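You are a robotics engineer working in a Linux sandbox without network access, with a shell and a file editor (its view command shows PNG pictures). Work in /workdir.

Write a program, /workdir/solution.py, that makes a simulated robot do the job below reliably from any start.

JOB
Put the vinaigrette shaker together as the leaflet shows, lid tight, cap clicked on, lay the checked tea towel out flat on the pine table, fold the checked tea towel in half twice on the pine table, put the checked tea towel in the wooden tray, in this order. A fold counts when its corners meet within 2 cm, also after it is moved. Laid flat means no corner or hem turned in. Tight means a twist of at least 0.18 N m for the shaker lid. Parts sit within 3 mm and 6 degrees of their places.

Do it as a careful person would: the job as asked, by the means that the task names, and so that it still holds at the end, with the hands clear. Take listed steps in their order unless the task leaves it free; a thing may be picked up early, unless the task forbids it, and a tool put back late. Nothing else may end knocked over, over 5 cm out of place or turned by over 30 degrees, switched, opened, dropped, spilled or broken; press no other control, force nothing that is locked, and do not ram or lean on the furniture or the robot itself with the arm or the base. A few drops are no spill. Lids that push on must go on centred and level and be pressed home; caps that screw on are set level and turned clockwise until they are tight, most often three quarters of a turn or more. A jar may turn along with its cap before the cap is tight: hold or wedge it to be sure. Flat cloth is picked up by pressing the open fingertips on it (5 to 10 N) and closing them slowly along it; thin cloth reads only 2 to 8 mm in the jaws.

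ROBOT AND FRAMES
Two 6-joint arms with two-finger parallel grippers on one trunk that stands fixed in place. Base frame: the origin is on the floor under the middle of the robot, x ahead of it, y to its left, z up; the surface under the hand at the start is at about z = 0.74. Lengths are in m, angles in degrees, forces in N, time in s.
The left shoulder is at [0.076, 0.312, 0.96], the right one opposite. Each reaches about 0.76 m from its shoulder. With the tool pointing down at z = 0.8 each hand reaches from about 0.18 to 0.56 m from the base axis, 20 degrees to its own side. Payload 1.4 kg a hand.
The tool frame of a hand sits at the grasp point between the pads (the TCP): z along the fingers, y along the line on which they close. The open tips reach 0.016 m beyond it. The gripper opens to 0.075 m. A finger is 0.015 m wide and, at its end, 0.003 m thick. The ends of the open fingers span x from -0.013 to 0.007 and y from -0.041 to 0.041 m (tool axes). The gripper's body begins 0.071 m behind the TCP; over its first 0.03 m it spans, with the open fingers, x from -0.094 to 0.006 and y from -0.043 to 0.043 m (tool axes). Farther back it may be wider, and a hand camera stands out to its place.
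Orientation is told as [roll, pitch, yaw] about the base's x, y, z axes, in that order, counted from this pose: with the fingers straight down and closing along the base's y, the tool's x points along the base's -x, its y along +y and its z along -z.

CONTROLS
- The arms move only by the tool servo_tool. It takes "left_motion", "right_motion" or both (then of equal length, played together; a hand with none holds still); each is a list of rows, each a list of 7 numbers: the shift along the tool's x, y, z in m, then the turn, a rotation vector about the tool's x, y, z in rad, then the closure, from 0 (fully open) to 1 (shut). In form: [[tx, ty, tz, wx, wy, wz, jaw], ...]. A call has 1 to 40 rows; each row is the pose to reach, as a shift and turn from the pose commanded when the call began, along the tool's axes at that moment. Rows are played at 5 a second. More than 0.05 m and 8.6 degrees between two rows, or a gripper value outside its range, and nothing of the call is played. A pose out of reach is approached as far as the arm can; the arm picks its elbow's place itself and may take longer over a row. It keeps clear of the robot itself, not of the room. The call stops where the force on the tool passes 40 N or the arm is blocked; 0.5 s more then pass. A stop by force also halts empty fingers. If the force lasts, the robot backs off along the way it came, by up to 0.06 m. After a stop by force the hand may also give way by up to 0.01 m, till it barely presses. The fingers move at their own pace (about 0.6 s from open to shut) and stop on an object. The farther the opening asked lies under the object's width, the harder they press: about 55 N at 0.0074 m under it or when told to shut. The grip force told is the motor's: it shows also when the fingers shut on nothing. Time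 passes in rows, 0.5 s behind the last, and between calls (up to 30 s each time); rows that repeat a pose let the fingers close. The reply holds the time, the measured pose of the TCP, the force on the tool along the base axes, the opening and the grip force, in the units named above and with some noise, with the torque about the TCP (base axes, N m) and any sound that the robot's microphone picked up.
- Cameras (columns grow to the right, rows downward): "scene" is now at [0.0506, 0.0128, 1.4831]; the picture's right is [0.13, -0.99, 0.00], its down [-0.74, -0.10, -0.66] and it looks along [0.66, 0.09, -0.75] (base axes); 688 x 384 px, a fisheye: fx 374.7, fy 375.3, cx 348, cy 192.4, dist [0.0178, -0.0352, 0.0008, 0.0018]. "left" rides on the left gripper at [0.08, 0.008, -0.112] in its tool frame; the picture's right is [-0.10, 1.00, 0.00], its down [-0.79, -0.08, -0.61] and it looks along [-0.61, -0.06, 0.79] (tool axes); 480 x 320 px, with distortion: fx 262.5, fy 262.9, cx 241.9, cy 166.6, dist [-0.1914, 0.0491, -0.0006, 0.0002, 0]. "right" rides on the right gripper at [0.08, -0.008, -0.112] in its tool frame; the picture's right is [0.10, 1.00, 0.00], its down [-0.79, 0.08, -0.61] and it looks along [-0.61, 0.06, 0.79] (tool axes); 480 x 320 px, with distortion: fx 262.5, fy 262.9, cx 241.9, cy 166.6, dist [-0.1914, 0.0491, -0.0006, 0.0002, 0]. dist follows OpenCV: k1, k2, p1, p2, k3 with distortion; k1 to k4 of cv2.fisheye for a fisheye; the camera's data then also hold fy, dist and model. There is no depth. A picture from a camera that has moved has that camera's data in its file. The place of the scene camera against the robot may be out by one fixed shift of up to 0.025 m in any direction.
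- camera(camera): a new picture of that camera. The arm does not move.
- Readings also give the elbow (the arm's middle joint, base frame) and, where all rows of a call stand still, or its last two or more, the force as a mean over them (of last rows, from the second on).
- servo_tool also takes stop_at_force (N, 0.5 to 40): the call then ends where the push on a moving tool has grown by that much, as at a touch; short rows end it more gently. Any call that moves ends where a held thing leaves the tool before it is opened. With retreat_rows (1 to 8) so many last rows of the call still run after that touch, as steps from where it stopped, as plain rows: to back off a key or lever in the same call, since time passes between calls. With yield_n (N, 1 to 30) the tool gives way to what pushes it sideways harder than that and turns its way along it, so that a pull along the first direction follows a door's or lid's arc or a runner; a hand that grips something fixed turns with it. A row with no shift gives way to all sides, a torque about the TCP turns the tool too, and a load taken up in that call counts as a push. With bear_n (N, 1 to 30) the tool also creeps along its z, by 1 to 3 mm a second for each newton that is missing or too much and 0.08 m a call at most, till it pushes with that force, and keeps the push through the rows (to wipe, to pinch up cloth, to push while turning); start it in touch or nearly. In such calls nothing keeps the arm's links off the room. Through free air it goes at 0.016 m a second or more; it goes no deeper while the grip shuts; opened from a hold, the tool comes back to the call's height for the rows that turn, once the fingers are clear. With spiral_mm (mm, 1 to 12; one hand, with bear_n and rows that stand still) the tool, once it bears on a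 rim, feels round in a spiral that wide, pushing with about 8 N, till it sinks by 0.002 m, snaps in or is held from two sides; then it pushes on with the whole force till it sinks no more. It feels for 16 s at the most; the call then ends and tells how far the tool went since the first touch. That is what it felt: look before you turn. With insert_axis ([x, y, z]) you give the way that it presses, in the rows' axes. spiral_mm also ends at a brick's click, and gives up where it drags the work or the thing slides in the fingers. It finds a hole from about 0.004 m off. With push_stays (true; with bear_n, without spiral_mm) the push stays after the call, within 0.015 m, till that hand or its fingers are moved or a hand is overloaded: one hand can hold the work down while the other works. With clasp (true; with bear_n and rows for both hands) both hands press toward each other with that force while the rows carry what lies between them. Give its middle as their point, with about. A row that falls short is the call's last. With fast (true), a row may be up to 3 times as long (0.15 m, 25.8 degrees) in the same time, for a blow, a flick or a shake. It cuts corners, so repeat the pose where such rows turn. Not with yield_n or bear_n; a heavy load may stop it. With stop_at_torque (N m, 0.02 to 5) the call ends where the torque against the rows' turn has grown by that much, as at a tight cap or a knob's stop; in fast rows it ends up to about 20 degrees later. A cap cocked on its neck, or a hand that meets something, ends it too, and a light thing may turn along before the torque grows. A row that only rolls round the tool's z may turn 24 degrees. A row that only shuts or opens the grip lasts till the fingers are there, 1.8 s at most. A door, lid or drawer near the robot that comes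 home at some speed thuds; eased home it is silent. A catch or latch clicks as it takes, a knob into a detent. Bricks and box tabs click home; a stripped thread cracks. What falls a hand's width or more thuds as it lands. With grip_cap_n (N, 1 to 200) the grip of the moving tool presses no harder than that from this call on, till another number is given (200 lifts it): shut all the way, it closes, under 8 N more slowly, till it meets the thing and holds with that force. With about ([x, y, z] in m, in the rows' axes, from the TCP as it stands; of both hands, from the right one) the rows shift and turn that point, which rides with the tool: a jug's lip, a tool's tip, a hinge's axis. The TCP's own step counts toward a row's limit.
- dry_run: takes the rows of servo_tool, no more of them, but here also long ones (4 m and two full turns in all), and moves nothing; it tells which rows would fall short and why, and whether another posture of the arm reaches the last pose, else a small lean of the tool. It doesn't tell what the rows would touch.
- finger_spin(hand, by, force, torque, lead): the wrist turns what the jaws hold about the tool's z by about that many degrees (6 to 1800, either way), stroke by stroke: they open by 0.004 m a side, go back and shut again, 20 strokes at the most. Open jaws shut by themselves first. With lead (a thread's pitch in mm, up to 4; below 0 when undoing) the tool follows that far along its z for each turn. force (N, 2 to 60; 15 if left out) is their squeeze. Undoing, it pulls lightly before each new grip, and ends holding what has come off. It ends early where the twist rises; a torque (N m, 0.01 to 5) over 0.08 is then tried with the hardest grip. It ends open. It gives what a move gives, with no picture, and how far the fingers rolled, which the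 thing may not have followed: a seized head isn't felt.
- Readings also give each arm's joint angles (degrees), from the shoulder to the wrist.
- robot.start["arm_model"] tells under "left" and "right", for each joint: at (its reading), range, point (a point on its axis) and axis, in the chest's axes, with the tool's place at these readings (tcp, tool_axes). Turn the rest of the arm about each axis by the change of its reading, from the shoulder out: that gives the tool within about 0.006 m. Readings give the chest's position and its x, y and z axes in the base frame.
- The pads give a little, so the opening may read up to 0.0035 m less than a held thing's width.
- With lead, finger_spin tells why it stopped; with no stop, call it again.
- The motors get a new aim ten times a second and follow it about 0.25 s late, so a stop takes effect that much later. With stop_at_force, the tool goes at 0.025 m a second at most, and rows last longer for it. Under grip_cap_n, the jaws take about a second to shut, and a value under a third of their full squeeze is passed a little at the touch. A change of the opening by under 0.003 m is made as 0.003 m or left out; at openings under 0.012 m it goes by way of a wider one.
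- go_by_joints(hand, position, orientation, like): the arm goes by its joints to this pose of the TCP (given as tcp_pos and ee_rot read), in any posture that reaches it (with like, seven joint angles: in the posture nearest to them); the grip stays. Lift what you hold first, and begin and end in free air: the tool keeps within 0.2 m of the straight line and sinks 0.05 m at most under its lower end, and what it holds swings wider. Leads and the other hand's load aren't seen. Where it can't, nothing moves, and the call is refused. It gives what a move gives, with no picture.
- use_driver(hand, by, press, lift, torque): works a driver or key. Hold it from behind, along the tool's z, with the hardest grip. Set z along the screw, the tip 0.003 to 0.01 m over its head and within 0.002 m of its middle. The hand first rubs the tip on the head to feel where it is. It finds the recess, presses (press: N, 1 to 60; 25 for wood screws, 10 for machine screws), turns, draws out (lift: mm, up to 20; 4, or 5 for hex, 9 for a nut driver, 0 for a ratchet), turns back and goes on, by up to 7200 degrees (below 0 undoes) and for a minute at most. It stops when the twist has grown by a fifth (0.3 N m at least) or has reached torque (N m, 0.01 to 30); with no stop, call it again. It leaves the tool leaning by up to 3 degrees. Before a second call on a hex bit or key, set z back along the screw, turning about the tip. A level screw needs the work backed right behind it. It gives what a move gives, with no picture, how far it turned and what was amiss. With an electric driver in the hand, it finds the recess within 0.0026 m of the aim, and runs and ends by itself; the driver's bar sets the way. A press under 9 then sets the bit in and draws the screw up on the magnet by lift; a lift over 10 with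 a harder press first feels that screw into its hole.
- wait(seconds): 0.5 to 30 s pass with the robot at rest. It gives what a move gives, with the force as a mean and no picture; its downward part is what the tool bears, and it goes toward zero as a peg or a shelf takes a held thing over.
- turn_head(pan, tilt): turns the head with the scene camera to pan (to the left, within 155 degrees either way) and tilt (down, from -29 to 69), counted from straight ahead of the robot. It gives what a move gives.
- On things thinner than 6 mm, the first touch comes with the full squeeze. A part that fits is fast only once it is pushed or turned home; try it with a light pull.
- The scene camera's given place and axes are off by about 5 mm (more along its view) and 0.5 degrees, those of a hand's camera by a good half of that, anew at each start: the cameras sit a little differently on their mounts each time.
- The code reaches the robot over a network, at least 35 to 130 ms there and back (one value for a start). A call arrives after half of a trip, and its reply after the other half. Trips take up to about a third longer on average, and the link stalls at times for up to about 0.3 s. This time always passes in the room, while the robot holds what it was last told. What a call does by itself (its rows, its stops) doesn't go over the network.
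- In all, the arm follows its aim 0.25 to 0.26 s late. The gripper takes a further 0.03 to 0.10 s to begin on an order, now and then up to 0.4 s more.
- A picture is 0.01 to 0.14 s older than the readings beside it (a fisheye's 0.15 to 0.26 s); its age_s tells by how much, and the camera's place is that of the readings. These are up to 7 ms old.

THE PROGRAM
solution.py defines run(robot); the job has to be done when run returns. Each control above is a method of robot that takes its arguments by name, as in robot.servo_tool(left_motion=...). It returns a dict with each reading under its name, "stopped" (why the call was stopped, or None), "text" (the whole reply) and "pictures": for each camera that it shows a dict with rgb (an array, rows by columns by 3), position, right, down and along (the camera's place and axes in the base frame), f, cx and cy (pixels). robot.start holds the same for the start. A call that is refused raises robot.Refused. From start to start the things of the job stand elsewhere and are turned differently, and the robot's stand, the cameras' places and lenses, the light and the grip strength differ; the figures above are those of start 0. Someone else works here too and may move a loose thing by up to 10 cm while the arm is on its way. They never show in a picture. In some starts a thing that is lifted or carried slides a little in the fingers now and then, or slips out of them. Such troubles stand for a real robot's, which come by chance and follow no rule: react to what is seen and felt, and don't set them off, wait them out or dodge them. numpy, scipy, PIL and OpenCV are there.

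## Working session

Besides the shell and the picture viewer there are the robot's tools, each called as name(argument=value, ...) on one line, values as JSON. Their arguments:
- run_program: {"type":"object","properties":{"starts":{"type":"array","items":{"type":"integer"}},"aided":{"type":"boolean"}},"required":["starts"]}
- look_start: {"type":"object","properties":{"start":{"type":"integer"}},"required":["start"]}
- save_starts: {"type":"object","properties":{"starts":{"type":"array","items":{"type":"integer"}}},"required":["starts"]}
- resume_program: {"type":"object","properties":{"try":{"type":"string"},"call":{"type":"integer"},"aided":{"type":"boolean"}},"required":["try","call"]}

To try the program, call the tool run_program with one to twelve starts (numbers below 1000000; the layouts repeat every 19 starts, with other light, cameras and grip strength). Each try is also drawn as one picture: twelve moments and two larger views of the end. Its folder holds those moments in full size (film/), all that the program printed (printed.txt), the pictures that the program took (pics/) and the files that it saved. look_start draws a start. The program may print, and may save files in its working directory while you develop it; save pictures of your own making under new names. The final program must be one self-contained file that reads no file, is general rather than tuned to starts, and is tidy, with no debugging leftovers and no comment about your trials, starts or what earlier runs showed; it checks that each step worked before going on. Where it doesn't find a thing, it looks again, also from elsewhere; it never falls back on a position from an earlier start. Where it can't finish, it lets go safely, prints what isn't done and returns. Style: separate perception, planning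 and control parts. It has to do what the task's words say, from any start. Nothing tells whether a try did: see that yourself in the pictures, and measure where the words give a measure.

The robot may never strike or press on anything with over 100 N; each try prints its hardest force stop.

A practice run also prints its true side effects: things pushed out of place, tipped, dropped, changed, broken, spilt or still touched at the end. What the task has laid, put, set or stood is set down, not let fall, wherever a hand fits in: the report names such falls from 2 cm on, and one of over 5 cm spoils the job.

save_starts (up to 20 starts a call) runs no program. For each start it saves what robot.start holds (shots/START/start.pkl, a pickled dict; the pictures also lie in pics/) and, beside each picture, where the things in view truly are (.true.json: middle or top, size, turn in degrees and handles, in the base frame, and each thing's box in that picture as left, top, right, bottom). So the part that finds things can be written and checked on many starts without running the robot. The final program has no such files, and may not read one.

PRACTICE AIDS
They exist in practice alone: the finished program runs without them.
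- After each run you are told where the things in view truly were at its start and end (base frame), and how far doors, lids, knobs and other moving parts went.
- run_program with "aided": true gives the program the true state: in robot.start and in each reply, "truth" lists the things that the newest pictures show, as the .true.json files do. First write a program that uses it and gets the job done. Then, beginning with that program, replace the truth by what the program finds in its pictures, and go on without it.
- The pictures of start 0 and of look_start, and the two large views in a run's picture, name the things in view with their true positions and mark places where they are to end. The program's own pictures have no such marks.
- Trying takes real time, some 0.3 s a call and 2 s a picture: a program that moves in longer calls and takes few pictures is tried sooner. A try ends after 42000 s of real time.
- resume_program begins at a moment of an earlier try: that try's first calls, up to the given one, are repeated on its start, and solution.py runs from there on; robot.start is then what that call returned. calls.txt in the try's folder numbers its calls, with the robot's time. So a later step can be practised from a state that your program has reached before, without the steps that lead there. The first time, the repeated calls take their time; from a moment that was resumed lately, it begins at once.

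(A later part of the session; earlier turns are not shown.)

```bash
cd /workdir/dev; cat xm.py; cat dbg.py; cat x14.py; cat src/23_layout.py
```

```text
def C(): return np.array(TRUTH['checked tea towel']['own_corners'])
def mm(v): return (np.asarray(v)*1000).round(0).astype(int).tolist()
def resume(robot):
    rig,(layout,parts,spread)=restore(robot,BLOB); job=TowelJob(rig,layout,parts.values()); job.parts=parts; job.spread=spread; return job
def gaps():
    c=C(); return 'c1-c0',mm(c[1]-c[0]),'c2-c3',mm(c[2]-c[3]),'c3-c0',mm(c[3]-c[0]),'max',round(1000*norm(c[:,None]-c).max()),'top',TRUTH['checked tea towel']['top_z']
def near_truth(p,r=0.06): return {k:mm(d) for k,d in enumerate(C()-p) if norm(d)<r}
def shut(job,arms,rows,gap=0):
    for _ in range(4):
        with contextlib.suppress(Dropped): job.rig.grip(arms,gap,rows=rows,hold=3); break
        for a in arms: a.gap=a.opening
def lever(a,pose): return (a.torque-np.cross(pose.R@TIPS,a.force))@np.cross(pose.R[:,1],UP)/max(a.force[2],3)
def nudge(rig,a,pose,hold=3):
    dq=a.joints_for(pose)-a.goal
    track=[(a.aim+dq*s,a.course,Step(a.goal+dq*s,a.gap,a.load)) for s in [0,0.5]+[1]*(hold+1)]
    m={a.name+'_motion':rig._relative(a,track)}; a.aim,a.goal=a.aim+dq,a.goal+dq; rig._servo([a],m,{})
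def level(job,a,pose,gap):
    rig=job.rig; axis=unit(np.cross(pose.R[:,1],UP)); out=[]; gain=4.5
    for _ in range(6):
        l=lever(a,pose)
        if out and l*out[-1]<0: gain/=2
        out.append(round(1000*l))
        if abs(l)<0.2*gap: break
        T=a.target; nudge(rig,a,T.turned(rotation(axis*np.clip(gain*l*a.force[2],-1.5,1.5)),T.to_base(TIPS)))
    trace('level',a.name,out,round(math.degrees(a.pose.R[2,1]),2),level=0)
    return pose.turned(rotation(axis*math.degrees(a.pose.R[2,1]-pose.R[2,1])),pose.to_base(TIPS))
def move(job,ways,leans,pace=0.02,**o):
    """ways {arm:[(point,inward)]}"""
    counts=np.max([np.ceil(norm(np.diff([a.target.to_base(TIPS)]+[p for p,_ in w],axis=0))/0.04) for a,w in ways.items()],axis=0).astype(int); routes={}
    for a,w in ways.items():
        here,yaw,track=a.target.to_base(TIPS),yaw_of(a.target),[]
        for (p,inward),n in zip(w,np.maximum(counts,1)):
            out=a.outward(p); turn=0 if inward is None else wrap(inward+job.grips[a]-out)-wrap(yaw-out)
            track+=[(here+(p-here)*s,yaw+turn*s) for s in np.arange(1,n+1)/n]; here,yaw=p,yaw+turn
        poses=[holding(a,p,y,leans[a]) for p,y in track]; routes[a]=[swinging(a.target,poses[0],s) for s in (0.25,0.5,0.75)]+poses
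    trace('carry',min(arm_gap(job.rig.arms,dict(zip(routes,ps))) for ps in zip(*routes.values())))
    job.rig.follow(routes,pace=pace,**o); job.check_grips()
def away(job,name):
    L,R=job.rig.arms; job.withdraw(); job.survey(); trace(name,*gaps(),level=0); checkpoint(name,job.rig,(job.layout,job.parts,job.spread))
def slide_jaws(job,shifts,gap,rows=8):
    rig=job.rig; goals={a:a.target.shifted(s) for a,s in shifts.items()}; push={a:a.load.copy() for a in shifts}
    for _ in range(4):
        with contextlib.suppress(Dropped):
            rig.follow({a:[g] for a,g in goals.items()},gap=gap,push=push,least=rows,hold=3,free=False); break
        for a in shifts: a.gap=a.opening
        rows=4
def plough(job,a,edge,inward,yaw,pitch=0,depth=0.028,gap=0.042,force=8,thick=0.004,share=1,spy=None):
    """inner finger at depth from the edge; the outer one ploughs"""
    rig=job.rig; u=heading(inward); axes=tool_axes(yaw,pitch); mid=edge+u*(depth-gap/2)
    axes=rotation(np.cross(u,UP)*math.degrees(thick/gap))@axes; pose=tips_at(at_height(mid,TABLE+thick/2),axes)
    trace('gaps',arm_gap(rig.arms,{a:pose}),body_gap(a,a.joints_for(pose)),a.margin(pose),level=0)
    if norm((pose.p-a.target.p)[:2])>0.06: rig.travel(a,leant_into_reach(a,pose.backed(0.055),2),hold=0,gap=gap,grip_cap_n=200)
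    c0=C(); pose=level(job,a,job.press_on(a,pose,gap,force,0.0015),gap); p0=fingertips(a); rig.look(a)
    if spy: rig.look(spy)
    slide_jaws(job,{a:u*gap/2*share},0); o=a.opening; p1=fingertips(a); pose=pose.shifted(at_height(p1-pose.to_base(TIPS),0))
    job.grips[a]=wrap(yaw_of(pose)-inward); rig.straight({a:pose.raised(0.005)},pace=0.01); rig.look(a)
    if spy: rig.look(spy)
    trace('plough',a.name,'open',o,a.opening,'down',mm(p0-mid),'went',round(1000*(p1-p0)@u),'held',near_truth(fingertips(a)),'moved',mm(C()-c0),level=0); job.check_grips()
def edge_seen(job,a,point,inward,yaw,pitch=0):
    rig=job.rig; pose=tips_at(point,tool_axes(yaw,pitch)); rig.travel(a,leant_into_reach(a,pose.backed(0.06),2),hold=3,gap=WIDEST,grip_cap_n=200)
    cloth=Cloth(rig.look(a),job.layout,patch(point)); u=heading(inward)[:2]; d=cloth.contour-point[:2]; s=d@u; near=(abs(cross2(d,u))<0.012)&(abs(s)<0.025)
    shift=np.median(s[near]) if near.any() else 0; trace('edge',round(1000*shift),level=0); return point+heading(inward)*shift
def drag1(job,lift=0.05):
    rig=job.rig; L,R=rig.arms; S=Sheet(job.survey(),0); trace('sheet',mm(S.size),S.yaw,mm(S.at(0,0)),*gaps(),level=0); T=job.layout.tray
    edge=edge_seen(job,R,S.at(-S.size[0]/2,-0.01),S.yaw,-66); plough(job,R,edge,24,-66,thick=0.008,depth=0.032,gap=0.05); job.grips[R]=-66-S.yaw-10; p=R.target.to_base(TIPS); z=TABLE+0.012
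    rim=T.at(-0.02,0.1175); w=T.yaw+90
    move(job,{R:[(vec(p[0]-0.04,p[1]-0.03,z),S.yaw+35),(vec(p[0]-0.055,p[1]-0.1,z),S.yaw+70),(T.at(-0.04,0.1175+0.09,z),w+10),(T.at(-0.02,0.1175+0.04,TABLE+lift*0.7),w+10)]},{R:0},pace=0.012); rig.look(); trace('turned',*gaps(),level=0)
    move(job,{R:[(T.at(-0.005,0.1175,TABLE+lift),w),(T.at(0,0.05,TABLE+lift),w)]},{R:0},pace=0.012); rig.look()
    move(job,{R:[(T.at(0,0,TABLE+lift*0.8),w)]},{R:0},pace=0.012); rig.look()
    move(job,{R:[(T.at(0,-0.075,TABLE+0.02),w)]},{R:0},pace=0.012); rig.look(); trace('in',*gaps(),level=0)
    shut(job,[R],5,0.03); job.release(R,gap=0.03); away(job,'stowed')
D=0.022
def corner_seen(job,a,guess,pose,within=0.05):
    rig=job.rig; rig.travel(a,leant_into_reach(a,pose.raised(0.07),2),hold=3,gap=WIDEST,grip_cap_n=200)
    c=Cloth(rig.look(a),job.layout,patch(guess.tip)).corner_near(guess,within); trace('corner',a.name,c and (mm(c.tip-guess.tip),round(c.angle),near_truth(c.tip)),level=0)
    return c or guess
def take(job,a,guess,inward,yaw,pitch=None,layers=1,spy=None,gap=0.04):
    side=heading(bearing(guess.inward)+wrap(bearing(guess.inward)-inward))
    if pitch is None:
        P=job.plan(a,guess.tip+side*D,[(0,yaw)],gap); pitch=round(math.degrees(math.atan2(P.R[:,2]@heading(yaw),-P.R[2,2]))); trace('pitch',pitch,level=0)
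    c=corner_seen(job,a,guess,tips_at(guess.tip+side*D,tool_axes(yaw,pitch)))
    plough(job,a,c.tip+side*D,inward,yaw,pitch,depth=D,gap=gap,thick=0.001*layers,spy=spy); return c
def let_go(job,outs,name,wipe=0.0):
    rig=job.rig; job.grips.clear(); slide_jaws(job,{a:outs[a]*(0.02+wipe) for a in outs},0.04); rig.look(rig.right); rig.look(rig.left); trace('opened',*gaps(),level=0)
    rig.straight({a:overhead(a,a.target,a.target.p[2]+0.05) for a in outs},pace=0.012,hold=0); away(job,name)
def relay(job,near=0.235,yc=-0.05):
    rig=job.rig; L,R=rig.arms; S=Sheet(job.survey(),0); w=S.yaw
    cs={a:take(job,a,Corner(S.at(S.size[0]/2,a.side*S.size[1]/2),heading(w-135*a.side)),w-90*a.side,w) for a in rig.arms}
    span=norm(cs[L].tip-cs[R].tip)-2*D-0.002; length=0.95*S.size[0]-D
    def both(st,**k): go(job,{a:[(vec(x,yc+a.side*span/2,TABLE+h),0,10) for x,h in st] for a in rig.arms},**k)
    both([(0.52,0.08),(0.42,0.22),(0.3,length+0.03),(near-0.03,length+0.03)],hold=6); rig.look(); trace('hang',mm(C()-(near,yc,TABLE)),level=0)
    both([(near-0.03*(1-s)+s*length,h*length) for s,h in [(0,1.02),(0.1,0.92),(0.27,0.8),(0.54,0.63),(0.82,0.38),(0.95,0.17)]]+[(near+length-0.008,0.025)],hold=1)
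    go(job,{a:[(vec(near+length,yc+a.side*span/2,TABLE+0.003+job.sag[a]),0,10)] for a in rig.arms},pace=0.006); rig.look(L); rig.look(R)
    trace('landed',[near_truth(fingertips(a)) for a in rig.arms],level=0); tips=[fingertips(a) for a in rig.arms]
    let_go(job,{a:heading(90*a.side) for a in rig.arms},'laid'); c=C(); trace([near_truth(t) for t in tips],mm(c),mm(norm(c[:2]-c[2:])),level=0)
def go(job,ways,pace=0.018,**o):
    """ways {arm:[(point,yaw,pitch)]}"""
    ways={a:[station_of(a)]+[Station(*x) for x in w] for a,w in ways.items()}
    counts=np.max([[max(math.ceil(max(norm(q.point-p.point)/0.04,abs(q.yaw-p.yaw)/15)),1) for p,q in zip(w,w[1:])] for w in ways.values()],axis=0)
    routes=plan_carry(job.rig.arms,{a:[p.toward(q,k/n) for p,q,n in zip(w,w[1:],counts) for k in range(1,n+1)] for a,w in ways.items()})
    trace('carry',min(arm_gap(job.rig.arms,dict(zip(routes,ps))) for ps in zip(*routes.values())),[(max(round(angle_between(p.R[:,2],-UP)) for p in r),round(angle_between(r[-1].R[:,2],-UP)),round(yaw_of(r[-1])),round(1000*norm(r[-1].to_base(TIPS)-ways[a][-1].point))) for a,r in routes.items()])
    job.rig.follow(routes,pace=pace,**o); job.check_grips()
def land(job,ends,back,grips,outs,floor,short=0.0,look=0.09,name='f',wipe=0.0):
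    """ends {arm:Corner}; back: unit vector toward the crease; grips {arm:(yaw,pitch)}; outs {arm: way the flap falls}"""
    rig=job.rig; spot=lambda a: ends[a].tip+ends[a].inward*D*1.414+back*short
    go(job,{a:[(spot(a)+back*look+UP*0.06,*grips[a])] for a in rig.arms},hold=3)
    for a in rig.arms:
        c=Cloth(rig.look(a),job.layout,patch(ends[a].tip)).corner_near(ends[a],0.05); trace('under',a.name,c and (mm(c.tip-ends[a].tip),round(c.angle),near_truth(c.tip,0.04)),level=0)
        if c: ends[a]=replace(c,inward=ends[a].inward)
    c0=C(); go(job,{a:[(spot(a)+back*0.012+UP*(floor+0.018+job.sag[a]),*grips[a])] for a in rig.arms},pace=0.012,hold=2)
    rig.settle({a:a.target for a in rig.arms},within=0.002,tries=2)
    go(job,{a:[(spot(a)+UP*(floor+job.sag[a]),*grips[a])] for a in rig.arms},pace=0.005); rig.look(rig.right); rig.look(rig.left)
    trace('landed',*gaps(),'moved',[mm(d) for d in C()-c0 if norm(d)<0.03],[mm(fingertips(a)-spot(a)) for a in rig.arms],level=0)
    let_go(job,outs,name,wipe)
def fold1(job,hem_y=0.11,near=0.24,drag=0.04,**o):
    rig=job.rig; L,R=rig.arms; S=Sheet(job.survey(),0); trace('sheet',mm(S.size),*gaps(),level=0); w=S.yaw
    r=take(job,R,Corner(S.at(-S.size[0]/2,S.size[1]/2),heading(w-45)),w,w+90)
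    l=take(job,L,Corner(S.at(S.size[0]/2,S.size[1]/2),heading(w-135)),w-90,w)
    width=norm(l.tip-r.tip); length=0.96*S.size[1]-D; xs={R:near+D+0.001,L:near+width-D-0.001}; grips={R:(90,10),L:(0,10)}
    def row(st,**k): go(job,{a:[(vec(xs[a],y,TABLE+h),*grips[a]) for y,h in st] for a in rig.arms},**k)
    y0=fingertips(L)[1]; go(job,{a:[(a.target.to_base(TIPS)+vec(0,-0.01,0.06),grips[a][0]+w,24)] for a in rig.arms},hold=0)
    row([(y0-0.08,0.2),(y0-0.12,0.36),(hem_y,length+0.03),(hem_y+drag,length+0.035)],hold=6); rig.look(); trace('hang',mm(C()-(near,hem_y,TABLE)),level=0)
    row([(hem_y+drag-s*length,h*length) for s,h in [(0,1.02),(0.12,0.93),(0.3,0.8),(0.55,0.63),(0.68,0.49)]],hold=2); rig.look(); trace('lower',mm(C()-(near,hem_y,TABLE)),level=0)
    row([(hem_y-s*length,h*length) for s,h in [(0.48,0.42),(0.34,0.28)]],hold=0)
    land(job,{R:Corner(vec(near,hem_y,TABLE),heading(-45)),L:Corner(vec(near+width,hem_y,TABLE),heading(-135))},heading(-90),grips,{R:heading(180),L:heading(90)},0.004,name='fold1',**o)
def fold2(job,pitch=18,**o):
    rig=job.rig; L,R=rig.arms; S=Sheet(job.survey(),0); trace('sheet',mm(S.size),*gaps(),level=0); w=S.yaw; u=heading(w); near={}
    grips={a:(w-90*a.side,pitch) for a in rig.arms}; ends={a:Corner(S.at(S.size[0]/2,a.side*S.size[1]/2),heading(w-135*a.side)) for a in rig.arms}
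    for a in rig.arms: near[a]=take(job,a,Corner(S.at(-S.size[0]/2,a.side*S.size[1]/2),heading(w-45*a.side)),w,*grips[a],layers=2)
    checkpoint('held2',rig,(job.layout,job.parts,job.spread))
    def way(a):
        p,q=a.target.to_base(TIPS),ends[a].tip+ends[a].inward*D*1.414; r=norm(q-p)/2
        return [(at_height(p+(q-p)*s,TABLE+h*r),*grips[a]) for s,h in [(0.03,0.25),(0.15,0.6),(0.33,0.8),(0.52,0.7)]]
    go(job,{a:way(a) for a in rig.arms},hold=0)
    land(job,ends,-u,grips,{a:u for a in rig.arms},0.008,look=0.07,name='fold2',**o)
def rub(job,a,start,shift,yaw,force=3,gap=0.0,pitch=None,look=True):
    rig=job.rig
    if pitch is None:
        P=job.plan(a,start,[(0,yaw)],0.02); pitch=round(math.degrees(math.atan2(P.R[:,2]@heading(yaw),-P.R[2,2])))
    pose=tips_at(at_height(start,TABLE+0.002),tool_axes(yaw,pitch))
    if norm((pose.p-a.target.p)[:2])>0.06: rig.travel(a,leant_into_reach(a,pose.raised(0.06),2),hold=2,gap=gap,grip_cap_n=200); rig.look(a)
    c0=C(); pose=job.press_on(a,pose,gap,force,0.002); f0=a.force.copy(); p0=fingertips(a); rig.look(a); c1=C()
    n=math.ceil(norm(shift)/0.01); rig.follow({a:[a.target.shifted(shift*k/n) for k in range(1,n+1)]},pace=0.005,push={a:a.load.copy()},hold=3,free=False)
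    p1=fingertips(a); f1=a.force.copy(); rig.look(a); c2=C()
    rig.straight({a:a.pose.raised(0.03)},pace=0.01); rig.straight({a:overhead(a,a.target,a.target.p[2]+0.03)},pace=0.015); rig.look(a)
    trace('rub',a.name,pitch,'F',f0.round(1),f1.round(1),'down',mm(p0-start),'asked',mm(shift),'went',mm(p1-p0),'press',[mm(d) for d in c1-c0],'slid',[mm(d) for d in c2-c1],'lift',[mm(d) for d in C()-c2],level=0)
def nip(job,a,guess,yaws,inset=0.022,gap=0.04,force=7,lev=True):
    rig=job.rig; P=job.plan(a,guess.tip+guess.inward*inset,yaws,gap); c=corner_seen(job,a,guess,P); pose=P.shifted(at_height(c.tip-guess.tip,0))
    c0=C(); pose=job.press_on(a,pose,gap,force,0.0015)
    if lev: pose=level(job,a,pose,gap)
    p0=fingertips(a); rig.look(a); shut(job,[a],8); o=a.opening; job.grips[a]=0; rig.straight({a:pose.raised(0.006)},pace=0.01); rig.look(a)
    trace('nip',a.name,'yaw',round(yaw_of(P)),'lean',round(angle_between(P.R[:,2],-UP)),'open',o,a.opening,'down',mm(p0-c.tip-guess.inward*inset),'held',near_truth(fingertips(a)),'moved',[mm(d) for d in C()-c0],level=0); job.check_grips(); return c
def hold2(job,inset=0.024,gap=0.04):
    rig=job.rig; S=Sheet(job.survey(),0); w=S.yaw
    for a in rig.arms[::-1]:
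        nip(job,a,Corner(S.at(-S.size[0]/2,a.side*S.size[1]/2),heading(w-45*a.side)),[(0,w-45*a.side),(2,w-60*a.side)],inset,gap)
        if a.side<0: rig.straight({a:a.target.turned(rotation(vec(25,0,0)),a.target.to_base(TIPS)).raised(0.003)})
    checkpoint('held2',rig,(job.layout,job.parts,(job.spread,[S.at(S.size[0]/2,a.side*S.size[1]/2) for a in rig.arms],w)))
def turn2(job,dyaw,inset=0.024,floor=0.006,pitch=0,gap=0.03,wipe=0):
    rig=job.rig; L,R=rig.arms; job.spread,tips,w=job.spread; c=C(); tips[1]=at_height((c[2]+c[3])/2,TABLE); job.grips={L:0,R:0}
    ends={a:t+heading(w-135*a.side)*inset for a,t in zip(rig.arms,tips)}; y0={a:w-45*a.side for a in rig.arms}; y1={a:y0[a]-dyaw*a.side for a in rig.arms}
    def way(a):
        p,q=a.target.to_base(TIPS),ends[a]; r=norm(q-p)/2
        return [(at_height(p+(q-p)*s,TABLE+h*r),y0[a]+(y1[a]-y0[a])*min(1.3*s,1),pitch) for s,h in [(0.03,0.25),(0.15,0.6),(0.33,0.8),(0.52,0.75),(0.75,0.5),(0.92,0.22)]]
    go(job,{a:way(a) for a in rig.arms},hold=2); rig.look(R)
    go(job,{a:[(ends[a]+UP*(floor+0.005),y1[a],pitch)] for a in rig.arms},pace=0.006); rig.look(R); rig.look(L)
< truncated lines 167-182 >
...e(TIPS),0)
    def ends():
        e=at_height(C()[2:].mean(0),TABLE)-u*depth+heading(w+90)*side; return {R:e,L:e+heading(w+90)*norm(span)}
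    st=lambda a,p:(p,w-90*a.side,pitch)
    def way(a):
        p,q=a.target.to_base(TIPS),ends()[a]; r=norm(q-p)/2
        return [st(a,at_height(p+(q-p)*s,TABLE+h*r)) for s,h in path]
    go(job,{a:way(a) for a in rig.arms},hold=2); rig.look(R); trace('over',mm(C()[2:]-c[2:]),level=0)
    go(job,{a:[st(a,ends()[a]-u*0.012+UP*0.03)] for a in rig.arms},pace=0.01); rig.look(R); trace('near',mm(C()[2:]-c[2:]),level=0)
    go(job,{a:[st(a,ends()[a]+UP*(floor+0.005))] for a in rig.arms},pace=0.006); rig.look(R); rig.look(L)
    trace('landed',*gaps(),'moved',mm(C()[2:]-c[2:]),'tips',mm(fingertips(R)-ends()[R]),near_truth(fingertips(R)),level=0); c=C()
    job.spread=(job.spread,tips,w); checkpoint('landed',rig,(job.layout,job.parts,job.spread)); free3(job,gap,wipe)
def free3(job,gap=0.03,wipe=0,rise=0.0):
    rig=job.rig; L,R=rig.arms; job.spread,tips,w=job.spread; rig.look(R); c=C(); u=heading(w)
    job.grips.clear(); shut(job,[L,R],5,gap); rig.look(R); trace('opened',mm(C()-c),level=0)
    if wipe: go(job,{a:[(a.target.to_base(TIPS)+u*wipe*s+UP*rise,w-90*a.side,18) for s in (0.2,1)] for a in rig.arms},pace=0.008); rig.look(R); trace('wiped',mm(C()-c),level=0)
    rig.straight({a:overhead(a,a.target,a.target.p[2]+0.05) for a in rig.arms},pace=0.012,hold=1); rig.look(R); trace('lifted',mm(C()-c),level=0); away(job,'fold2')
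def ridge(job,a,guess,inward,yaw,pitch,depth=0.044,gap=0.056,side=0.022,thick=0.002):
    u=heading(inward); v=heading(bearing(guess.inward)+wrap(bearing(guess.inward)-inward))
    c=corner_seen(job,a,guess,tips_at(guess.tip+v*side+u*0.02,tool_axes(yaw,pitch)))
    plough(job,a,c.tip+v*side,inward,yaw,pitch,depth=depth,gap=gap,thick=thick); return c

import pickle, time, zlib, base64, traceback
np.set_printoptions(precision=3, suppress=True, linewidth=200)
LOG = {'calls': [], 'views': [], 'lines': [], 'states': {}, 'data': []}
TRUTH = {}
CALL0 = [0]
def ncall(): return CALL0[0] + len(LOG['calls'])
def trace(*a, level=1):
    s = f'[{ncall()}] ' + ' '.join(f'{x:.4g}' if isinstance(x, (float, np.floating)) else str(x).replace('np.float64', '') for x in a)
    LOG['lines'].append(s)
    if level == 0: print(s)
    if level == 2 and a[0] != 'settle': LOG['lines'].pop()
def trace_view(v): v.call = ncall(); v.truth = dict(TRUTH); LOG['views'].append(v)
def keep(name, *a): LOG['data'].append((ncall(), name, a))
KNOWN = {h + x for h in ('left', 'right') for x in ['_tcp_pos', '_ee_rot', '_force', '_torque', '_opening', '_grip_force', '_joint angles', '_elbow', '_mean force', " joints allow a turn about the tool's z of"]} | {'time', 'chest position', 'chest axes', 'head pan, tilt'}
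class Spy:
    def __init__(s, robot):
        s.robot = robot; s.start = robot.start; s.Refused = robot.Refused; s.note(robot.start); s.t0 = time.time()
    def note(s, r):
        for t in r.get('truth') or []: TRUTH[t['name']] = t
    def __getattr__(s, name):
        def f(**a):
            r = getattr(s.robot, name)(**a); s.note(r)
            LOG['calls'].append((name, a, {k: v for k, v in r.items() if k != 'pictures'}))
            extra = [l for l in r['text'].split('\n') if l.split(':')[0] not in KNOWN and not l.startswith('stops so far')]
            if extra and name != 'camera': trace('   >', ' | '.join(extra)[:300])
            return r
        return f
def plain(o):
    if isinstance(o, Kind): return ("@kind", o.name)
    if isinstance(o, (Pose, View, Slab, Arm, Chain)) or hasattr(o, '__dataclass_fields__') or type(o).__name__ in ('Scene', 'World', 'Layout'):
        return ('@', type(o).__name__, {k: plain(v) for k, v in o.__dict__.items()})
    if isinstance(o, dict): return {plain(k) if isinstance(k, Kind) else k: plain(v) for k, v in o.items()}
    if isinstance(o, list): return [plain(v) for v in o]
    if isinstance(o, tuple): return tuple(plain(v) for v in o)
    return o
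def unplain(o):
    if isinstance(o, tuple) and len(o) == 2 and isinstance(o[0], str) and o[0] == "@kind": return KINDS[o[1]]
    if isinstance(o, tuple) and len(o) == 3 and isinstance(o[0], str) and o[0] == '@':
        x = object.__new__(globals()[o[1]]); x.__dict__.update({k: unplain(v) for k, v in o[2].items()}); return x
    if isinstance(o, dict): return {unplain(k): unplain(v) for k, v in o.items()}
    if isinstance(o, list): return [unplain(v) for v in o]
    if isinstance(o, tuple): return tuple(unplain(v) for v in o)
    return o
def checkpoint(name, rig, extra=None):
    LOG['states'][name] = (ncall(), pickle.dumps(plain((rig.arms, rig.scene_error, extra)))); trace('checkpoint', name)
def restore(robot, blob):
    n, s = pickle.loads(zlib.decompress(base64.b64decode(blob))); CALL0[0] = n
    rig = object.__new__(Rig); rig.robot = robot; rig.sounds = []
    rig.arms, rig.scene_error, extra = unplain(pickle.loads(s)); rig.left, rig.right = rig.arms; RIG[0] = rig
    return rig, extra
def save_log(robot):
    open('trace.txt', 'w').write('\n'.join(LOG['lines']) + '\n')
    pickle.dump(plain(LOG), open('log.pkl', 'wb')); print('real', round(time.time() - robot.t0), 'calls', ncall())
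def debug_run(robot, body):
    robot = Spy(robot)
    try: body(robot)
    except Exception: trace(traceback.format_exc()[-350:], level=0)
    finally: save_log(robot)
def load_log(name): return unplain(pickle.load(open(f'/workdir/runs/{name}/log.pkl', 'rb')))

TNAMES = {'shaker': 'shaker lid', 'bottle with the strainer': 'strainer insert', 'bottle': 'vinaigrette shaker', 'strainer': 'strainer insert', 'lid': 'shaker lid', 'cap': 'spout cap'}
def verdict(part):
    t = TRUTH.get(TNAMES[part.kind.name])
    return '' if not t else f"err {(((part.at(0.122) if part.kind is SHAKER else part.at(0.119) if part.kind is OPEN_SHAKER else part.middle) - t['centre']) * 1000).round(1)} t{part.tilt:.0f}/{t['tilt']}"
def truths(*names):
    return ' '.join(f"{n}{TRUTH[TNAMES[n]]['centre']}t{TRUTH[TNAMES[n]]['tilt']}y{TRUTH[TNAMES[n]]['yaw']:.0f}" for n in names or list(TNAMES)[2:] if TNAMES[n] in TRUTH)
KINDS = {k.name: k for k in (BOTTLE, STRAINER, LID, CAP, SHAKER, OPEN_SHAKER)}
def towel_truth(corner=None):
    t = TRUTH.get('checked tea towel')
    if not t: return ''
    c = np.array(t['own_corners'])
    if corner is None: return f"open {t['lies_open']} top {t['top_z']} " + ' '.join(str(x) for x in c)
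    k = norm((c - corner.tip)[:, :2]).argmin()
    return f'c{k} err {((corner.tip - c[k]) * 1000).round(0)}'
def towel_held(arm):
    RIG[0].look(arm); t = TRUTH.get('checked tea towel')
    if not t: return ''
    d = np.array(t['own_corners']) - arm.pose.to_base(TIPS); k = norm(d).argmin()
    return f'holds c{k} at {(d[k] * 1000).round(0)}'
RIG = [None]
def shaker_first(robot):
    rig=Rig(robot); layout,views=calibrate(rig); job=ShakerJob(rig,layout,views)
    checkpoint('cal',rig,(layout,job.parts))
    for k,(name,step) in enumerate(job.steps()):
        for tries in range(3):
            try: step(); break
            except Trouble as t:
                trace('TROUBLE',name,t,level=0); job.free_hands()
        else: break
    park(rig); rig.look(); trace(truths()); checkpoint('done',rig,(layout,job.parts))
    return rig,layout,job.parts
def gaps():
    c=np.array(TRUTH['checked tea towel']['own_corners']); return 'sides',(norm(c-np.roll(c,-1,0))*1000).round(0),'diag',(norm(c[:2]-c[2:])*1000).round(0)
def box(job):
    cloth=job.survey(); (cx,cy),(w,h),a=cv2.minAreaRect(cloth.contour.astype(np.float32))
    if w<h: w,h,a=h,w,a+90
    return Slab(vec(cx,cy),wrap(a-90,180)+90,(w,h))
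def across(job,arm,point,yaw,inward,gap):
    for s in (0,0.006,0.012,0.018,0.024,0.03):
        pose=plan_pinch(arm,point+heading(inward)*s,[(0,yaw),(0,yaw+180)],job.room,gap)
        if pose: break
    trace('across',s); job.pinch(arm,pose,inward,gap)
def fold1(job):
    rig=job.rig; S=job.spread; cloth=job.survey(); trace('laid',towel_truth(),*gaps(),level=0); near={}; far={}
    for arm in rig.arms:
        for d,u in ((near,-1),(far,1)):
            g=Corner(S.at(u*S.size[0]/2,arm.side*S.size[1]/2),heading(S.yaw-arm.side*(90+45*u)))
            c=cloth.corner_near(g,0.07) or cloth.tip_toward(-g.inward); c.inward=g.inward
            d[arm]=c
    for arm in rig.arms:
        for d,facing in ((near,False),(far,True)):
            try: d[arm]=replace(job.find_corner(arm,d[arm],facing),inward=d[arm].inward)
            except Trouble as t: trace(t)
        job.pinch_corner(arm,far[arm],True)
    checkpoint('far',rig,(job.layout,job.parts,S,near,far,list(job.grips.values())))
    job.carry({arm:[(p,None) for p in arch(at_height(far[arm].tip+INSET*far[arm].inward,TABLE+0.015),at_height(near[arm].tip+INSET*near[arm].inward,TABLE+0.015))] for arm in rig.arms},pace=0.02)
    rig.look(); trace(towel_truth(),[fingertips(a)-near[a].tip for a in rig.arms])
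    job.release(*rig.arms); job.withdraw()
def fold2(job,variant):
    R=job.rig.right; B=box(job); trace('fold1',towel_truth(),*gaps(),B,level=0); checkpoint('fold1',job.rig,(job.layout,job.parts,job.spread)); l=B.size[0]/2
    if variant==0:
        across(job,R,B.at(-l+0.008,0),B.yaw-90,B.yaw,0.05)
        job.carry({R:[(p,None) for p in arch(B.at(-l+0.012,0,TABLE+0.02),B.at(l-0.012,0,TABLE+0.02))]},pace=0.02)
    else:
        across(job,R,B.at(0,0),B.yaw-90,B.yaw,0.06); way=laying(l)
        job.carry({R:[(B.at(0,0,way[0][1]+0.02),None),(B.at(0.17,0,way[0][1]+0.02),None)]},pace=0.018,hold=5); job.rig.look(); trace('hang',towel_truth())
        job.carry({R:[(B.at(0.17-d*1.2,0,z),None) for d,z in way[1:]]+[(B.at(-0.16,0,TABLE+0.012),None)]},pace=0.02)
    job.rig.look(); trace(towel_truth()); job.release(R); job.withdraw(R)
def stow(job,variant,end):
    """end: +1 the left end, -1 the right one"""
    R=job.rig.right; B=box(job); trace('fold2',towel_truth(),*gaps(),B,level=0); checkpoint('fold2',job.rig,(job.layout,job.parts,job.spread)); l=B.size[0]; T=job.layout.tray
    across(job,R,B.at(end*(l/2-0.01),0),B.yaw-90,B.yaw+90+90*end,0.055); way=laying(l)
    d=1 if variant==0 else -1; stop=d*(l/2-0.012); start=-d*(0.135 if variant==0 else 0.2); top=way[0][1]+0.04; inward=T.yaw+90+90*d
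    job.carry({R:[(B.at(end*l*0.1,0,TABLE+l*0.8),None),(B.at(-end*l*0.2,0,top),None),(T.at(start,0,top),inward)]},pace=0.018,hold=5); job.rig.look(); trace('hang',towel_truth())
    s=abs(stop-start)/l/1.04
    job.carry({R:[(T.at(start+d*a*s,0,z+0.008),None) for a,z in way[1:]]+[(T.at(stop,0,TABLE+0.018),None)]},pace=0.018)
    job.rig.look(); trace(towel_truth()); job.release(R,gap=0.035); job.withdraw(R); job.survey(); trace('stowed',towel_truth(),*gaps(),level=0)
def body(robot):
    rig,layout,parts=shaker_first(robot); job=TowelJob(rig,layout,parts.values()); job.parts=parts; L,R=rig.arms
    for tries in range(3):
        try:
            job.take_ends(); job.take_flaps(*job.lay_doubled(0.46)); job.take_hem(*job.lay_doubled(0.52)); job.lay_from_hem(); break
        except Trouble as t:
            trace('TROUBLE',t,level=0)
            if job.grips: job.put_down(*job.grips)
            job.withdraw()
    checkpoint('laid',rig,(layout,parts,job.spread))
    k=int(np.asarray(robot.start['pictures']['scene']['rgb']).sum())%4; trace('variant',k,level=0)
    fold1(job); fold2(job,min(k,1))
    stow(job,*[(1,-1),(1,-1),(0,-1),(0,1)][k])


def largest_piece(mask, weight=None):
    labels, count = ndimage.label(mask)
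    if not count:
        return mask
    return labels == 1 + np.argmax(ndimage.sum(mask if weight is None else weight, labels, range(1, count + 1)))


def convex_hull(mask):
    hull = np.zeros(mask.shape, np.uint8)
    if mask.any():
        cv2.fillConvexPoly(hull, cv2.convexHull(cv2.findNonZero(mask.astype(np.uint8))), 1)
    return hull > 0


def towel_mask(view, grid, white_ground, board=None, z=TABLE + 0.002):
    """The cells that the towel covers.

    Over `white_ground` only its red tells it from the rest; over the cells of the `board`, its warmer white too.
    """
    colours, reach = Colours(view), round(0.016 / grid.cell)
    lit = view.from_above((colours.brightness > 0.2).astype(np.float32), grid, z) > 0.9
    cloth, red, blue = (view.from_above(cue, grid, z) for cue in (colours.cloth, colours.red, colours.blue))
    checks = lit & (cloth > 0.55) & (red > 0.075)
    body = grown(grown(checks, reach), -reach)
    body = largest_piece(grown(grown(body, -1), 1))
    if board is not None and (board & lit & ~grown(body, reach)).sum() > 50 and body.any():
        levels = np.median(blue[board & lit & ~grown(body, reach)]), np.percentile(blue[body], 90)
        white_ground = white_ground & ~(board & (blue < np.mean(levels)) & (levels[0] > levels[1] + 0.07))
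    mask = body | lit & (cloth > 0.55) & (red > -0.06) & grown(body, 2 * reach) & ~white_ground
    return ndimage.binary_fill_holes(largest_piece(grown(grown(mask, -2), 2) | body, body))


class Layout:
    """What stays put on the table, as maps on the WORKTOP grid."""

    def __init__(self, view, board, tray):
        self.board, self.tray = board, tray
        colours, points = Colours(view), WORKTOP.points(TABLE)
        cloth = view.from_above(colours.cloth, WORKTOP)
        lit = view.from_above(colours.brightness, WORKTOP) > 0.35
        pine = grown(grown(lit & (cloth < 0.45), -3), 3)
        rows = pine[(points[:, 0, 0] > 0.2) & (points[:, 0, 0] < 0.6)].mean(0) > 0.15
        self.table = convex_hull(np.tile(rows, (len(points), 1)))
        on_board = board.distance(points) < 0.008
        towel = towel_mask(view, WORKTOP, on_board | (points[..., 0] > 0.6))
        paper = grown(grown(lit & (cloth > 0.7) & self.table & (points[..., 0] > 0.56) & ~grown(towel, 1), -9), 9)
        self.leaflet = convex_hull(largest_piece(paper)) if paper.sum() > 300 else points[..., 0] > 0.62
        self.leaflet = convex_hull(self.leaflet | np.roll(self.leaflet, 2, 0) & (points[..., 0] > 0.6))
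        self.heap = towel_mask(view, WORKTOP, np.ones(WORKTOP.shape, bool))
        self.bare = self.table & ~self.leaflet & (tray.distance(points) > 0)
        self.bare[[0, -1]] = self.bare[:, [0, -1]] = False
        self.heights = np.maximum.reduce([
            BOARD_HEIGHT * (board.distance(points) < 0),
            TRAY_HEIGHT * (abs(tray.distance(points) + 0.003) < 0.008),
            np.minimum(3.2 * WORKTOP.cell * ndimage.distance_transform_edt(self.leaflet) + 0.03, 0.27) * self.leaflet])

    @staticmethod
    def at(points, image):
        """The values of a WORKTOP map under these points."""
        cells = np.moveaxis(WORKTOP.cells(points), -1, 0)
        return ndimage.map_coordinates(image.astype(np.float32), cells, order=0, mode="nearest")

    def towel(self, view, grid):
        points = grid.points(0)
        edge = self.board.distance(points)
        white = (edge < 0.005) | (self.at(points, grown(self.leaflet, 1) | ~self.table) > 0)
        return towel_mask(view, grid, white, edge < -0.004)
```

```bash
cd /workdir/dev; cat src/52_shaker.py; sed -n 165,184p xm.py
```

```text
def holds(arm, kind):
    return 1.6 * kind.radius - 0.003 < arm.opening < 2 * kind.radius + 0.004


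class PartHandler:
    """Finds, carries and sets down the shaker's parts with the left hand."""

    def __init__(self, rig, layout, views):
        self.rig, self.arm, self.layout = rig, rig.left, layout
        self.parts = find_parts((BOTTLE, STRAINER, LID, CAP), views, layout)
        self.held = None

    def room(self, *without):
        return Room(self.layout, [part for kind, part in self.parts.items() if kind not in without])

    def shot(self):
        return Cues(self.rig.look(self.arm), self.layout)

    def shots_of(self, part):
        shots = []
        for pose in close_viewpoints(self.arm, part, self.room()):
            self.rig.travel(self.arm, pose, hold=3, gap=WIDEST)
            shots.append(self.shot())
        return shots

    def search(self, kind):
        """Looks for a part all over the table, then from other places."""
        views = []
        for wide in (False, True):
            for pose in search_viewpoints(self.arm, self.layout.board, wide):
                self.rig.travel(self.arm, pose, hold=3)
                views.append(self.rig.look(self.arm))
            park(self.rig, self.arm)
            views.append(self.rig.look())
            others = [part for part in self.parts.values() if part.pose.p[2] < TABLE + 0.05]
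            found = find_parts([kind], views, self.layout, others)
            if found:
                return found[kind]
        raise Trouble(f"the {kind.name} is not to be found")

    def locate(self, kind):
        """Measures a loose part from close by, and searches for it if it is not where it was."""
        for _ in range(3):
            part = self.parts.pop(kind, None) or self.search(kind)
            part, support = fit_either_way(part, self.shots_of(part), self.layout.board)
            trace("located", kind.name, support, part.middle, part.tilt, verdict(part))  #DBG
            if support > kind.doubt:
                self.parts[kind] = part
                return part
        raise Trouble(f"the {kind.name} cannot be made out")

    def grasp(self, kind, pose):
        """Takes hold of a part with the tool at this pose, after a last look at it."""
        rig, arm, part = self.rig, self.arm, self.parts[kind]
        if pose is None:
            raise Trouble(f"there is no way to take the {kind.name}")
        rig.travel(arm, pose.raised(0.04), hold=3, gap=gap_for(kind))
        spread = vec(4, 4, 4 if part.tilt > 60 else 2 if kind is SHAKER else 0.5, 1, 1)
        seen, support = fit_part(part, [self.shot()], spread, (8, 5, 3, 2))
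        shift = at_height(seen.middle - part.middle, 0)
        trace("last look", support, (seen.middle - part.middle) * 1000)  #DBG
        if support < 0.7 * kind.doubt or norm(shift) > 0.01:
            raise Trouble(f"the {kind.name} is no longer where it was")
        pose = pose.shifted(shift)
        rig.straight({arm: pose.raised(0.006)}, pace=0.012)
        rig.settle({arm: pose.raised(0.006)}, within=0.0025)
        rig.straight({arm: pose}, least=3)
        grip = arm.pose.inverse().then(part.pose.shifted(shift))
        rig.grip([arm], 0, hold=7, grip_cap_n=GRASPS[kind].force)
        trace("gripped", arm.opening, (arm.pose.p - pose.p) * 1000)  #DBG
        if not holds(arm, kind):
            self.let_go(kind)
            raise Trouble(f"the {kind.name} is not in the fingers as it should be")
        self.held = Part(kind, centred(grip, kind))
        del self.parts[kind]

    def pick(self, kind, pose):
        self.grasp(kind, pose)
        self.rig.straight({self.arm: self.arm.target.raised(0.04)}, pace=0.012)

    def in_hand(self, hand=None):
        return Part(self.held.kind, (hand or self.arm.pose).then(self.held.pose))

    def measure_held(self, shot):
        """Brings the place of the held part in the fingers up to date."""
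        part = self.in_hand(shot.view.hand)
        seen, support = fit_held(part, shot)
        trace("held", support, shot.view.hand.to_local(seen.middle) * 1000, angle_between(seen.axis, part.axis), verdict(seen))  #DBG
        if support > 0.7 * part.kind.doubt:
            self.held = Part(part.kind, shot.view.hand.inverse().then(seen.pose))

    def carry(self, goal, target=None, roll=None):
        """Brings the held part over its goal, which lies on the part `target` if one is given.

        Looks at both there and returns the tool's pose that sets it down.
        """
        kind, room = self.held.kind, self.room(target.kind) if target else self.room()
        for rise in (0.06 if target else 0.03, None):
            pose = plan_placing(self.arm, self.held.pose, goal, room, roll)
            if pose is None:
                raise Trouble(f"there is no way to set the {kind.name} down")
            if rise is None:
                return pose
            roll = self.arm.joints_for(pose)[5]
            self.rig.travel(self.arm, overhead(self.arm, pose, pose.p[2] + rise), hold=3)
            shot = self.shot()
            self.measure_held(shot)
            if target:
                shot.hide(self.in_hand(shot.view.hand))
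                seen, support = fit_part(target, [shot], vec(3, 3, 0.3, 0.1, 0.1), (8, 5, 3, 2))
                shift = at_height(seen.middle - target.middle, 0)
                trace("target", support, shift * 1000, verdict(seen))  #DBG
                if support < 0.6 * target.kind.doubt or norm(shift) > 0.01:
                    raise Trouble(f"the {target.kind.name} is no longer where it was")
                goal = Part(kind, goal.pose.shifted(shift))

    def lower(self, pose, force, above=0.012):
        """Goes down through a pose till the tool bears on something. Returns its height over the pose."""
        rig, arm = self.rig, self.arm
        rig.straight({arm: pose.raised(above)}, pace=0.012)
        rig.settle({arm: pose.raised(above)})
        for height in np.arange(above - 0.004, -0.02, -0.004):
            rig.straight({arm: pose.raised(height)}, pace=0.004, free=False)
            if arm.force[2] > force:
                break
        trace("lowered", (arm.pose.p - pose.p) * 1000, arm.force)  #DBG
        return arm.pose.p[2] - pose.p[2]

    def push(self, force):
        """Presses straight down from where the tool bears."""
        arm = self.arm
        here = arm.target.raised(arm.pose.p[2] - arm.target.p[2]) if not arm.load.any() else arm.target
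        self.rig.follow({arm: [here]}, push={arm: -UP * force}, least=4)
        trace("pushed", (arm.pose.p - here.p) * 1000, arm.force)  #DBG

    def slip_on(self, pose, above):
        """Lowers the held part over a neck; where it catches on the rim, tries a little aside."""
        for ahead, aside in ((0, 0), (1, 0), (-1, 0), (0, 1), (0, -1)):
            shift = at_height(pose.R @ vec(ahead, aside, 0), 0) * 0.0025
            if self.lower(pose.shifted(shift), 5, above) < 0.006:
                return
        raise Trouble(f"the {self.held.kind.name} catches on the rim")

    def let_go(self, kind):
        rig, arm = self.rig, self.arm
        if self.held:
            self.parts[kind], self.held = self.in_hand(), None
        rig.relax(arm)
        rig.grip([arm], gap_for(kind), rows=3)
        rig.straight({arm: leant_into_reach(arm, arm.target.backed(0.03).raised(0.015), 1) or arm.target}, pace=0.012)

    def put(self, goal):
        """Sets the held part down on the table or the board."""
        self.lower(self.carry(goal), 4)
        self.let_go(goal.kind)
        self.parts[goal.kind] = goal


class ShakerJob(PartHandler):
    """Assembles the shaker; the right hand holds the bottle for the last twist."""

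    TIGHT = 0.28

    def steps(self):
        return [("stand the bottle up", self.stand_bottle), ("put the strainer in", self.insert_strainer),
                ("put the lid on", self.start_lid), ("tighten the lid", self.tighten_lid),
                ("click the cap on", self.fit_cap)]

    def free_hands(self):
        """Sets down whatever is held, so that a step can be begun again."""
        rig, arm = self.rig, self.arm
        if rig.right.gap < WIDEST:
            self.release_bottle()
        if self.held and holds(arm, self.held.kind):
            rig.travel(arm, overhead(arm, arm.target))
            self.put(standing(self.held.kind, plan_site(arm, self.room(), self.in_hand())))
        self.held = None
        rig.grip([arm], WIDEST)
        rig.travel(arm, parking(arm))

    def stand_bottle(self):
        bottle = self.locate(BOTTLE)
        room = self.room(BOTTLE)
        site = plan_site(self.arm, room, bottle)
        if bottle.tilt > 60 and plan_raising(self.arm, bottle, site, room) is None:
            grasp, pose = plan_relaying(self.arm, bottle, site, room) or (None, None)
            self.pick(BOTTLE, grasp)
            self.rig.travel(self.arm, pose.raised(0.03))
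            self.lower(pose, 4)
            self.let_go(BOTTLE)
            bottle = self.locate(BOTTLE)
        if bottle.tilt > 5 or norm(bottle.pose.p - site) > 0.02:
            self.pick(BOTTLE, plan_raising(self.arm, bottle, site, room) if bottle.tilt > 60
                      else plan_grasp(self.arm, bottle, room))
            self.put(standing(BOTTLE, site))

    def base(self, kind):
        """The bottle with what is on it so far, freshly measured."""
        base = self.locate(kind)
        if base.tilt > 5:
            raise Trouble(f"the {kind.name} does not stand")
        return base

    def join(self, base, part, whole):
        """Takes note that a part has become one with its base."""
        del self.parts[base.kind], self.parts[part.kind]
        self.parts[whole] = standing(whole, at_height(part.pose.p, base.pose.p[2]))

    def bring(self, seat, target, roll=None):
        """Fetches a part and returns the tool's pose that seats it, with the part held over that."""
        part = self.locate(seat.kind)
        self.pick(seat.kind, plan_grasp(self.arm, part, self.room(seat.kind)))
        return self.carry(seat, target, roll)

    def inspect(self, seat):
        """The part that was fitted to this seat, with how far it lies off: sideways and upward."""
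        self.parts.pop(seat.kind, None)
        part, support = fit_part(seat, self.shots_of(seat), vec(6, 6, 5, 10, 10))
        offset = part.middle - seat.middle
        trace("inspected", seat.kind.name, support, offset * 1000, part.tilt, verdict(part))  #DBG
        if support < 0.85 * seat.kind.doubt:
            raise Trouble(f"the {seat.kind.name} is not on the shaker")
        self.parts[seat.kind] = part
        return part, norm(offset[:2]), offset[2]

    def press(self, part, force, gap):
        """Presses a fitted part with the fingertips, one of them on its higher side."""
        arm = self.arm
        out = arm.outward(part.top)
        yaw = out + wrap(bearing(part.axis) + 90 - out, 180) * (part.tilt > 3)
        pose = reaching(arm, part.top, yaw).backed(0.016)
        self.rig.travel(arm, pose.raised(0.025), gap=gap, grip_cap_n=10)
        self.lower(pose, 4)
        self.push(force)
        self.rig.relax(arm)
        self.rig.straight({arm: pose.raised(0.03)}, pace=0.012)

    def press_home(self, seat, forces, gap):
        for force in (*forces, None):
            part, aside, above = self.inspect(seat)
            if aside < 0.004 and above < 0.0018 and part.tilt < 5:
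                return part
            if force is None or aside > 0.01:
                raise Trouble(f"the {seat.kind.name} does not go home")
            self.press(part, force, gap)

    def insert_strainer(self):
        bottle = self.base(BOTTLE)
        seat = standing(STRAINER, bottle.at(STRAINER_SEAT))
        self.lower(self.bring(seat, bottle), 5, above=0.017)
        self.let_go(STRAINER)
        self.join(bottle, self.press_home(seat, (14, 20, 25), 0.026), OPEN_SHAKER)

    def run_down(self):
        """One stroke of the held lid, pressed so that the bottle does not turn along."""
        rig, arm = self.rig, self.arm
        self.push(18)
        z0 = arm.pose.p[2]  #DBG
        rig.follow({arm: screwing(arm, self.in_hand(arm.target).middle, 2 * STROKE) or [arm.target]}, push={arm: -UP * 18})
        trace("stroke", (arm.pose.p[2] - z0) * 1000, arm.q[5], arm.force, arm.torque)  #DBG
        self.let_go(self.held.kind)

    def start_lid(self):
        bottle = self.base(OPEN_SHAKER)
        seat = standing(LID, bottle.at(LID_SEAT + 1.5 * THREAD_PITCH))
        self.slip_on(self.bring(seat, bottle, -STROKE), 0.024)
        self.run_down()
        lid, _, above = self.inspect(seat)
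        if above > 0.003 or lid.tilt > 6:
            raise Trouble("the lid sits cocked")
        self.join(bottle, lid, SHAKER)

    def take_by_lid(self):
        point = self.base(SHAKER).at(GRASPS[SHAKER].height + 0.002)
        self.grasp(SHAKER, screwing_grasp(self.arm, point))

    def tighten_lid(self):
        """Runs the lid down, then lifts the shaker to where the right hand can hold the bottle."""
        rig, left, right = self.rig, self.rig.left, self.rig.right
        self.take_by_lid()
        self.run_down()
        self.take_by_lid()
        rig.straight({left: left.target.raised(0.04)}, pace=0.012)
        rig.travel(left, screwing_grasp(left, MEETING))
        hold = bottle_hold(right, self.in_hand())
        rig.follow({right: [hold.backed(0.07).raised(0.06), hold.backed(0.07)]}, gap=WIDEST)
        rig.straight({right: hold}, pace=0.015)
        rig.grip([right], 0, hold=7, grip_cap_n=40)
        trace("holding", right.opening, right.force, left.force, left.torque, right.torque)  #DBG
        if not holds(right, BOTTLE):
            raise Trouble("the right hand has not got hold of the bottle")
        tight = any(self.twist(regrip) for regrip in (False, True, True))
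        self.release_bottle()
        self.put(standing(SHAKER, plan_stand(left, self.room())))
        if not tight:
            raise Trouble("the lid does not come tight")

    def twist(self, regrip):
        """Turns the lid in small steps against the right hand. Tells whether both felt it come tight."""
        rig, left, right = self.rig, self.rig.left, self.rig.right
        if regrip:
            rig.grip([left], WIDEST, rows=2)
            rig.follow({left: screwing(left, self.in_hand(left.target).middle, -STROKE - left.q[5])})
            rig.grip([left], 0, hold=7)
        idle = np.array([left.torque[2], -right.torque[2]])
        while poses := screwing(left, self.in_hand(left.target).middle, 5):
            rig.follow({left: poses}, free=False)
            twist = np.array([left.torque[2], -right.torque[2]]) - idle
            trace("twist", left.q[5], twist, level=1 if twist.max() > 0.15 else 2)  #DBG
            if twist.min() > self.TIGHT:
                rig.follow({left: screwing(left, self.in_hand(left.target).middle, -4)}, free=False)
                return True
        return False

    def release_bottle(self):
        rig, right = self.rig, self.rig.right
        rig.grip([right], WIDEST, rows=3)
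        rig.straight({right: right.target.backed(0.07)}, pace=0.015)
        rig.follow({right: [right.target.raised(0.06), parking(right)]})

    def fit_cap(self):
        shaker = self.base(SHAKER)
        seat = standing(CAP, shaker.at(CAP_SEAT))
        self.slip_on(self.bring(seat, shaker), 0.02)
        self.rig.sounds.clear()
        for force in (12, 18, 24, 30):
            clicked = self.clicked()
            self.push(force)
            if clicked:
                break
        self.let_go(CAP)
        cap, aside, above = self.inspect(seat)
        if aside < 0.004 and not self.clicked():
            self.press(cap, 33, 0.0)
            cap, aside, above = self.inspect(seat)
        if aside > 0.004 or above > 0.003 and not self.clicked():
            raise Trouble("the cap does not go home")
        self.join(shaker, cap, SHAKER)

    def clicked(self):
        return any("snap" in sound or "click" in sound for sound in self.rig.sounds)
    go(job,{a:way(a) for a in rig.arms},hold=2); rig.look(R)
    go(job,{a:[(ends[a]+UP*(floor+0.005),y1[a],pitch)] for a in rig.arms},pace=0.006); rig.look(R); rig.look(L)
    trace('landed',*gaps(),'moved',mm(C()[2:]-c[2:]),'tips',mm(fingertips(R)-ends[R]),near_truth(fingertips(R)),level=0); c=C()
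    job.grips.clear(); shut(job,[L,R],5,gap); rig.look(R); trace('opened',mm(C()-c),level=0)
    if wipe: rig.straight({a:a.target.shifted(heading(w+45*a.side)*wipe) for a in rig.arms},pace=0.008); rig.look(R)
    rig.straight({a:overhead(a,a.target,a.target.p[2]+0.05) for a in rig.arms},pace=0.012,hold=1); rig.look(R); trace('lifted',mm(C()-c),level=0); away(job,'fold2')
def ridge(job,a,guess,inward,yaw,pitch,strip=0.009,gap=0.028,side=0.022,force=7):
    rig=job.rig; u=heading(inward); v=heading(bearing(guess.inward)+wrap(bearing(guess.inward)-inward)); off=u*(strip+gap/2)+v*side; axes=tool_axes(yaw,pitch)
    c=corner_seen(job,a,guess,tips_at(guess.tip+off,axes)); pose=tips_at(at_height(c.tip+off,TABLE+0.002),axes)
    c0=C(); pose=level(job,a,job.press_on(a,pose,gap,force,0.0015),gap)
    p0=fingertips(a); rig.look(a); shut(job,[a],8); o=a.opening; job.grips[a]=0; rig.straight({a:pose.raised(0.006)},pace=0.01); rig.look(a)
    trace('ridge',a.name,'open',o,a.opening,'down',mm(p0-c.tip-off),'held',near_truth(fingertips(a)),'moved',[mm(d) for d in C()-c0],level=0); job.check_grips(); return c
def hold3(job,pitch=16,**k):
    rig=job.rig; S=Sheet(job.survey(),0); w=S.yaw
    for a in rig.arms: ridge(job,a,Corner(S.at(-S.size[0]/2,a.side*S.size[1]/2),heading(w-45*a.side)),w,w-90*a.side,pitch,**k)
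    c=C(); job.spread=(job.spread,[S.at(S.size[0]/2,a.side*S.size[1]/2) for a in rig.arms],w); checkpoint('held2',rig,(job.layout,job.parts,job.spread))
def turn3(job,depth=0.037,side=0.022,floor=0.008,pitch=18,gap=0.03,wipe=0,path=((0.03,0.28),(0.14,0.62),(0.32,0.85),(0.52,0.9),(0.74,0.7),(0.88,0.42))):
    rig=job.rig; L,R=rig.arms; job.spread,tips,w=job.spread; c=C(); job.grips={L:0,R:0}; u=heading(w); span=at_height(L.target.to_base(TIPS)-R.target.to_base(TIPS),0)
    def ends():
        e=at_height(C()[2:].mean(0),TABLE)-u*depth+heading(w+90)*side; return {R:e,L:e+heading(w+90)*norm(span)}
```

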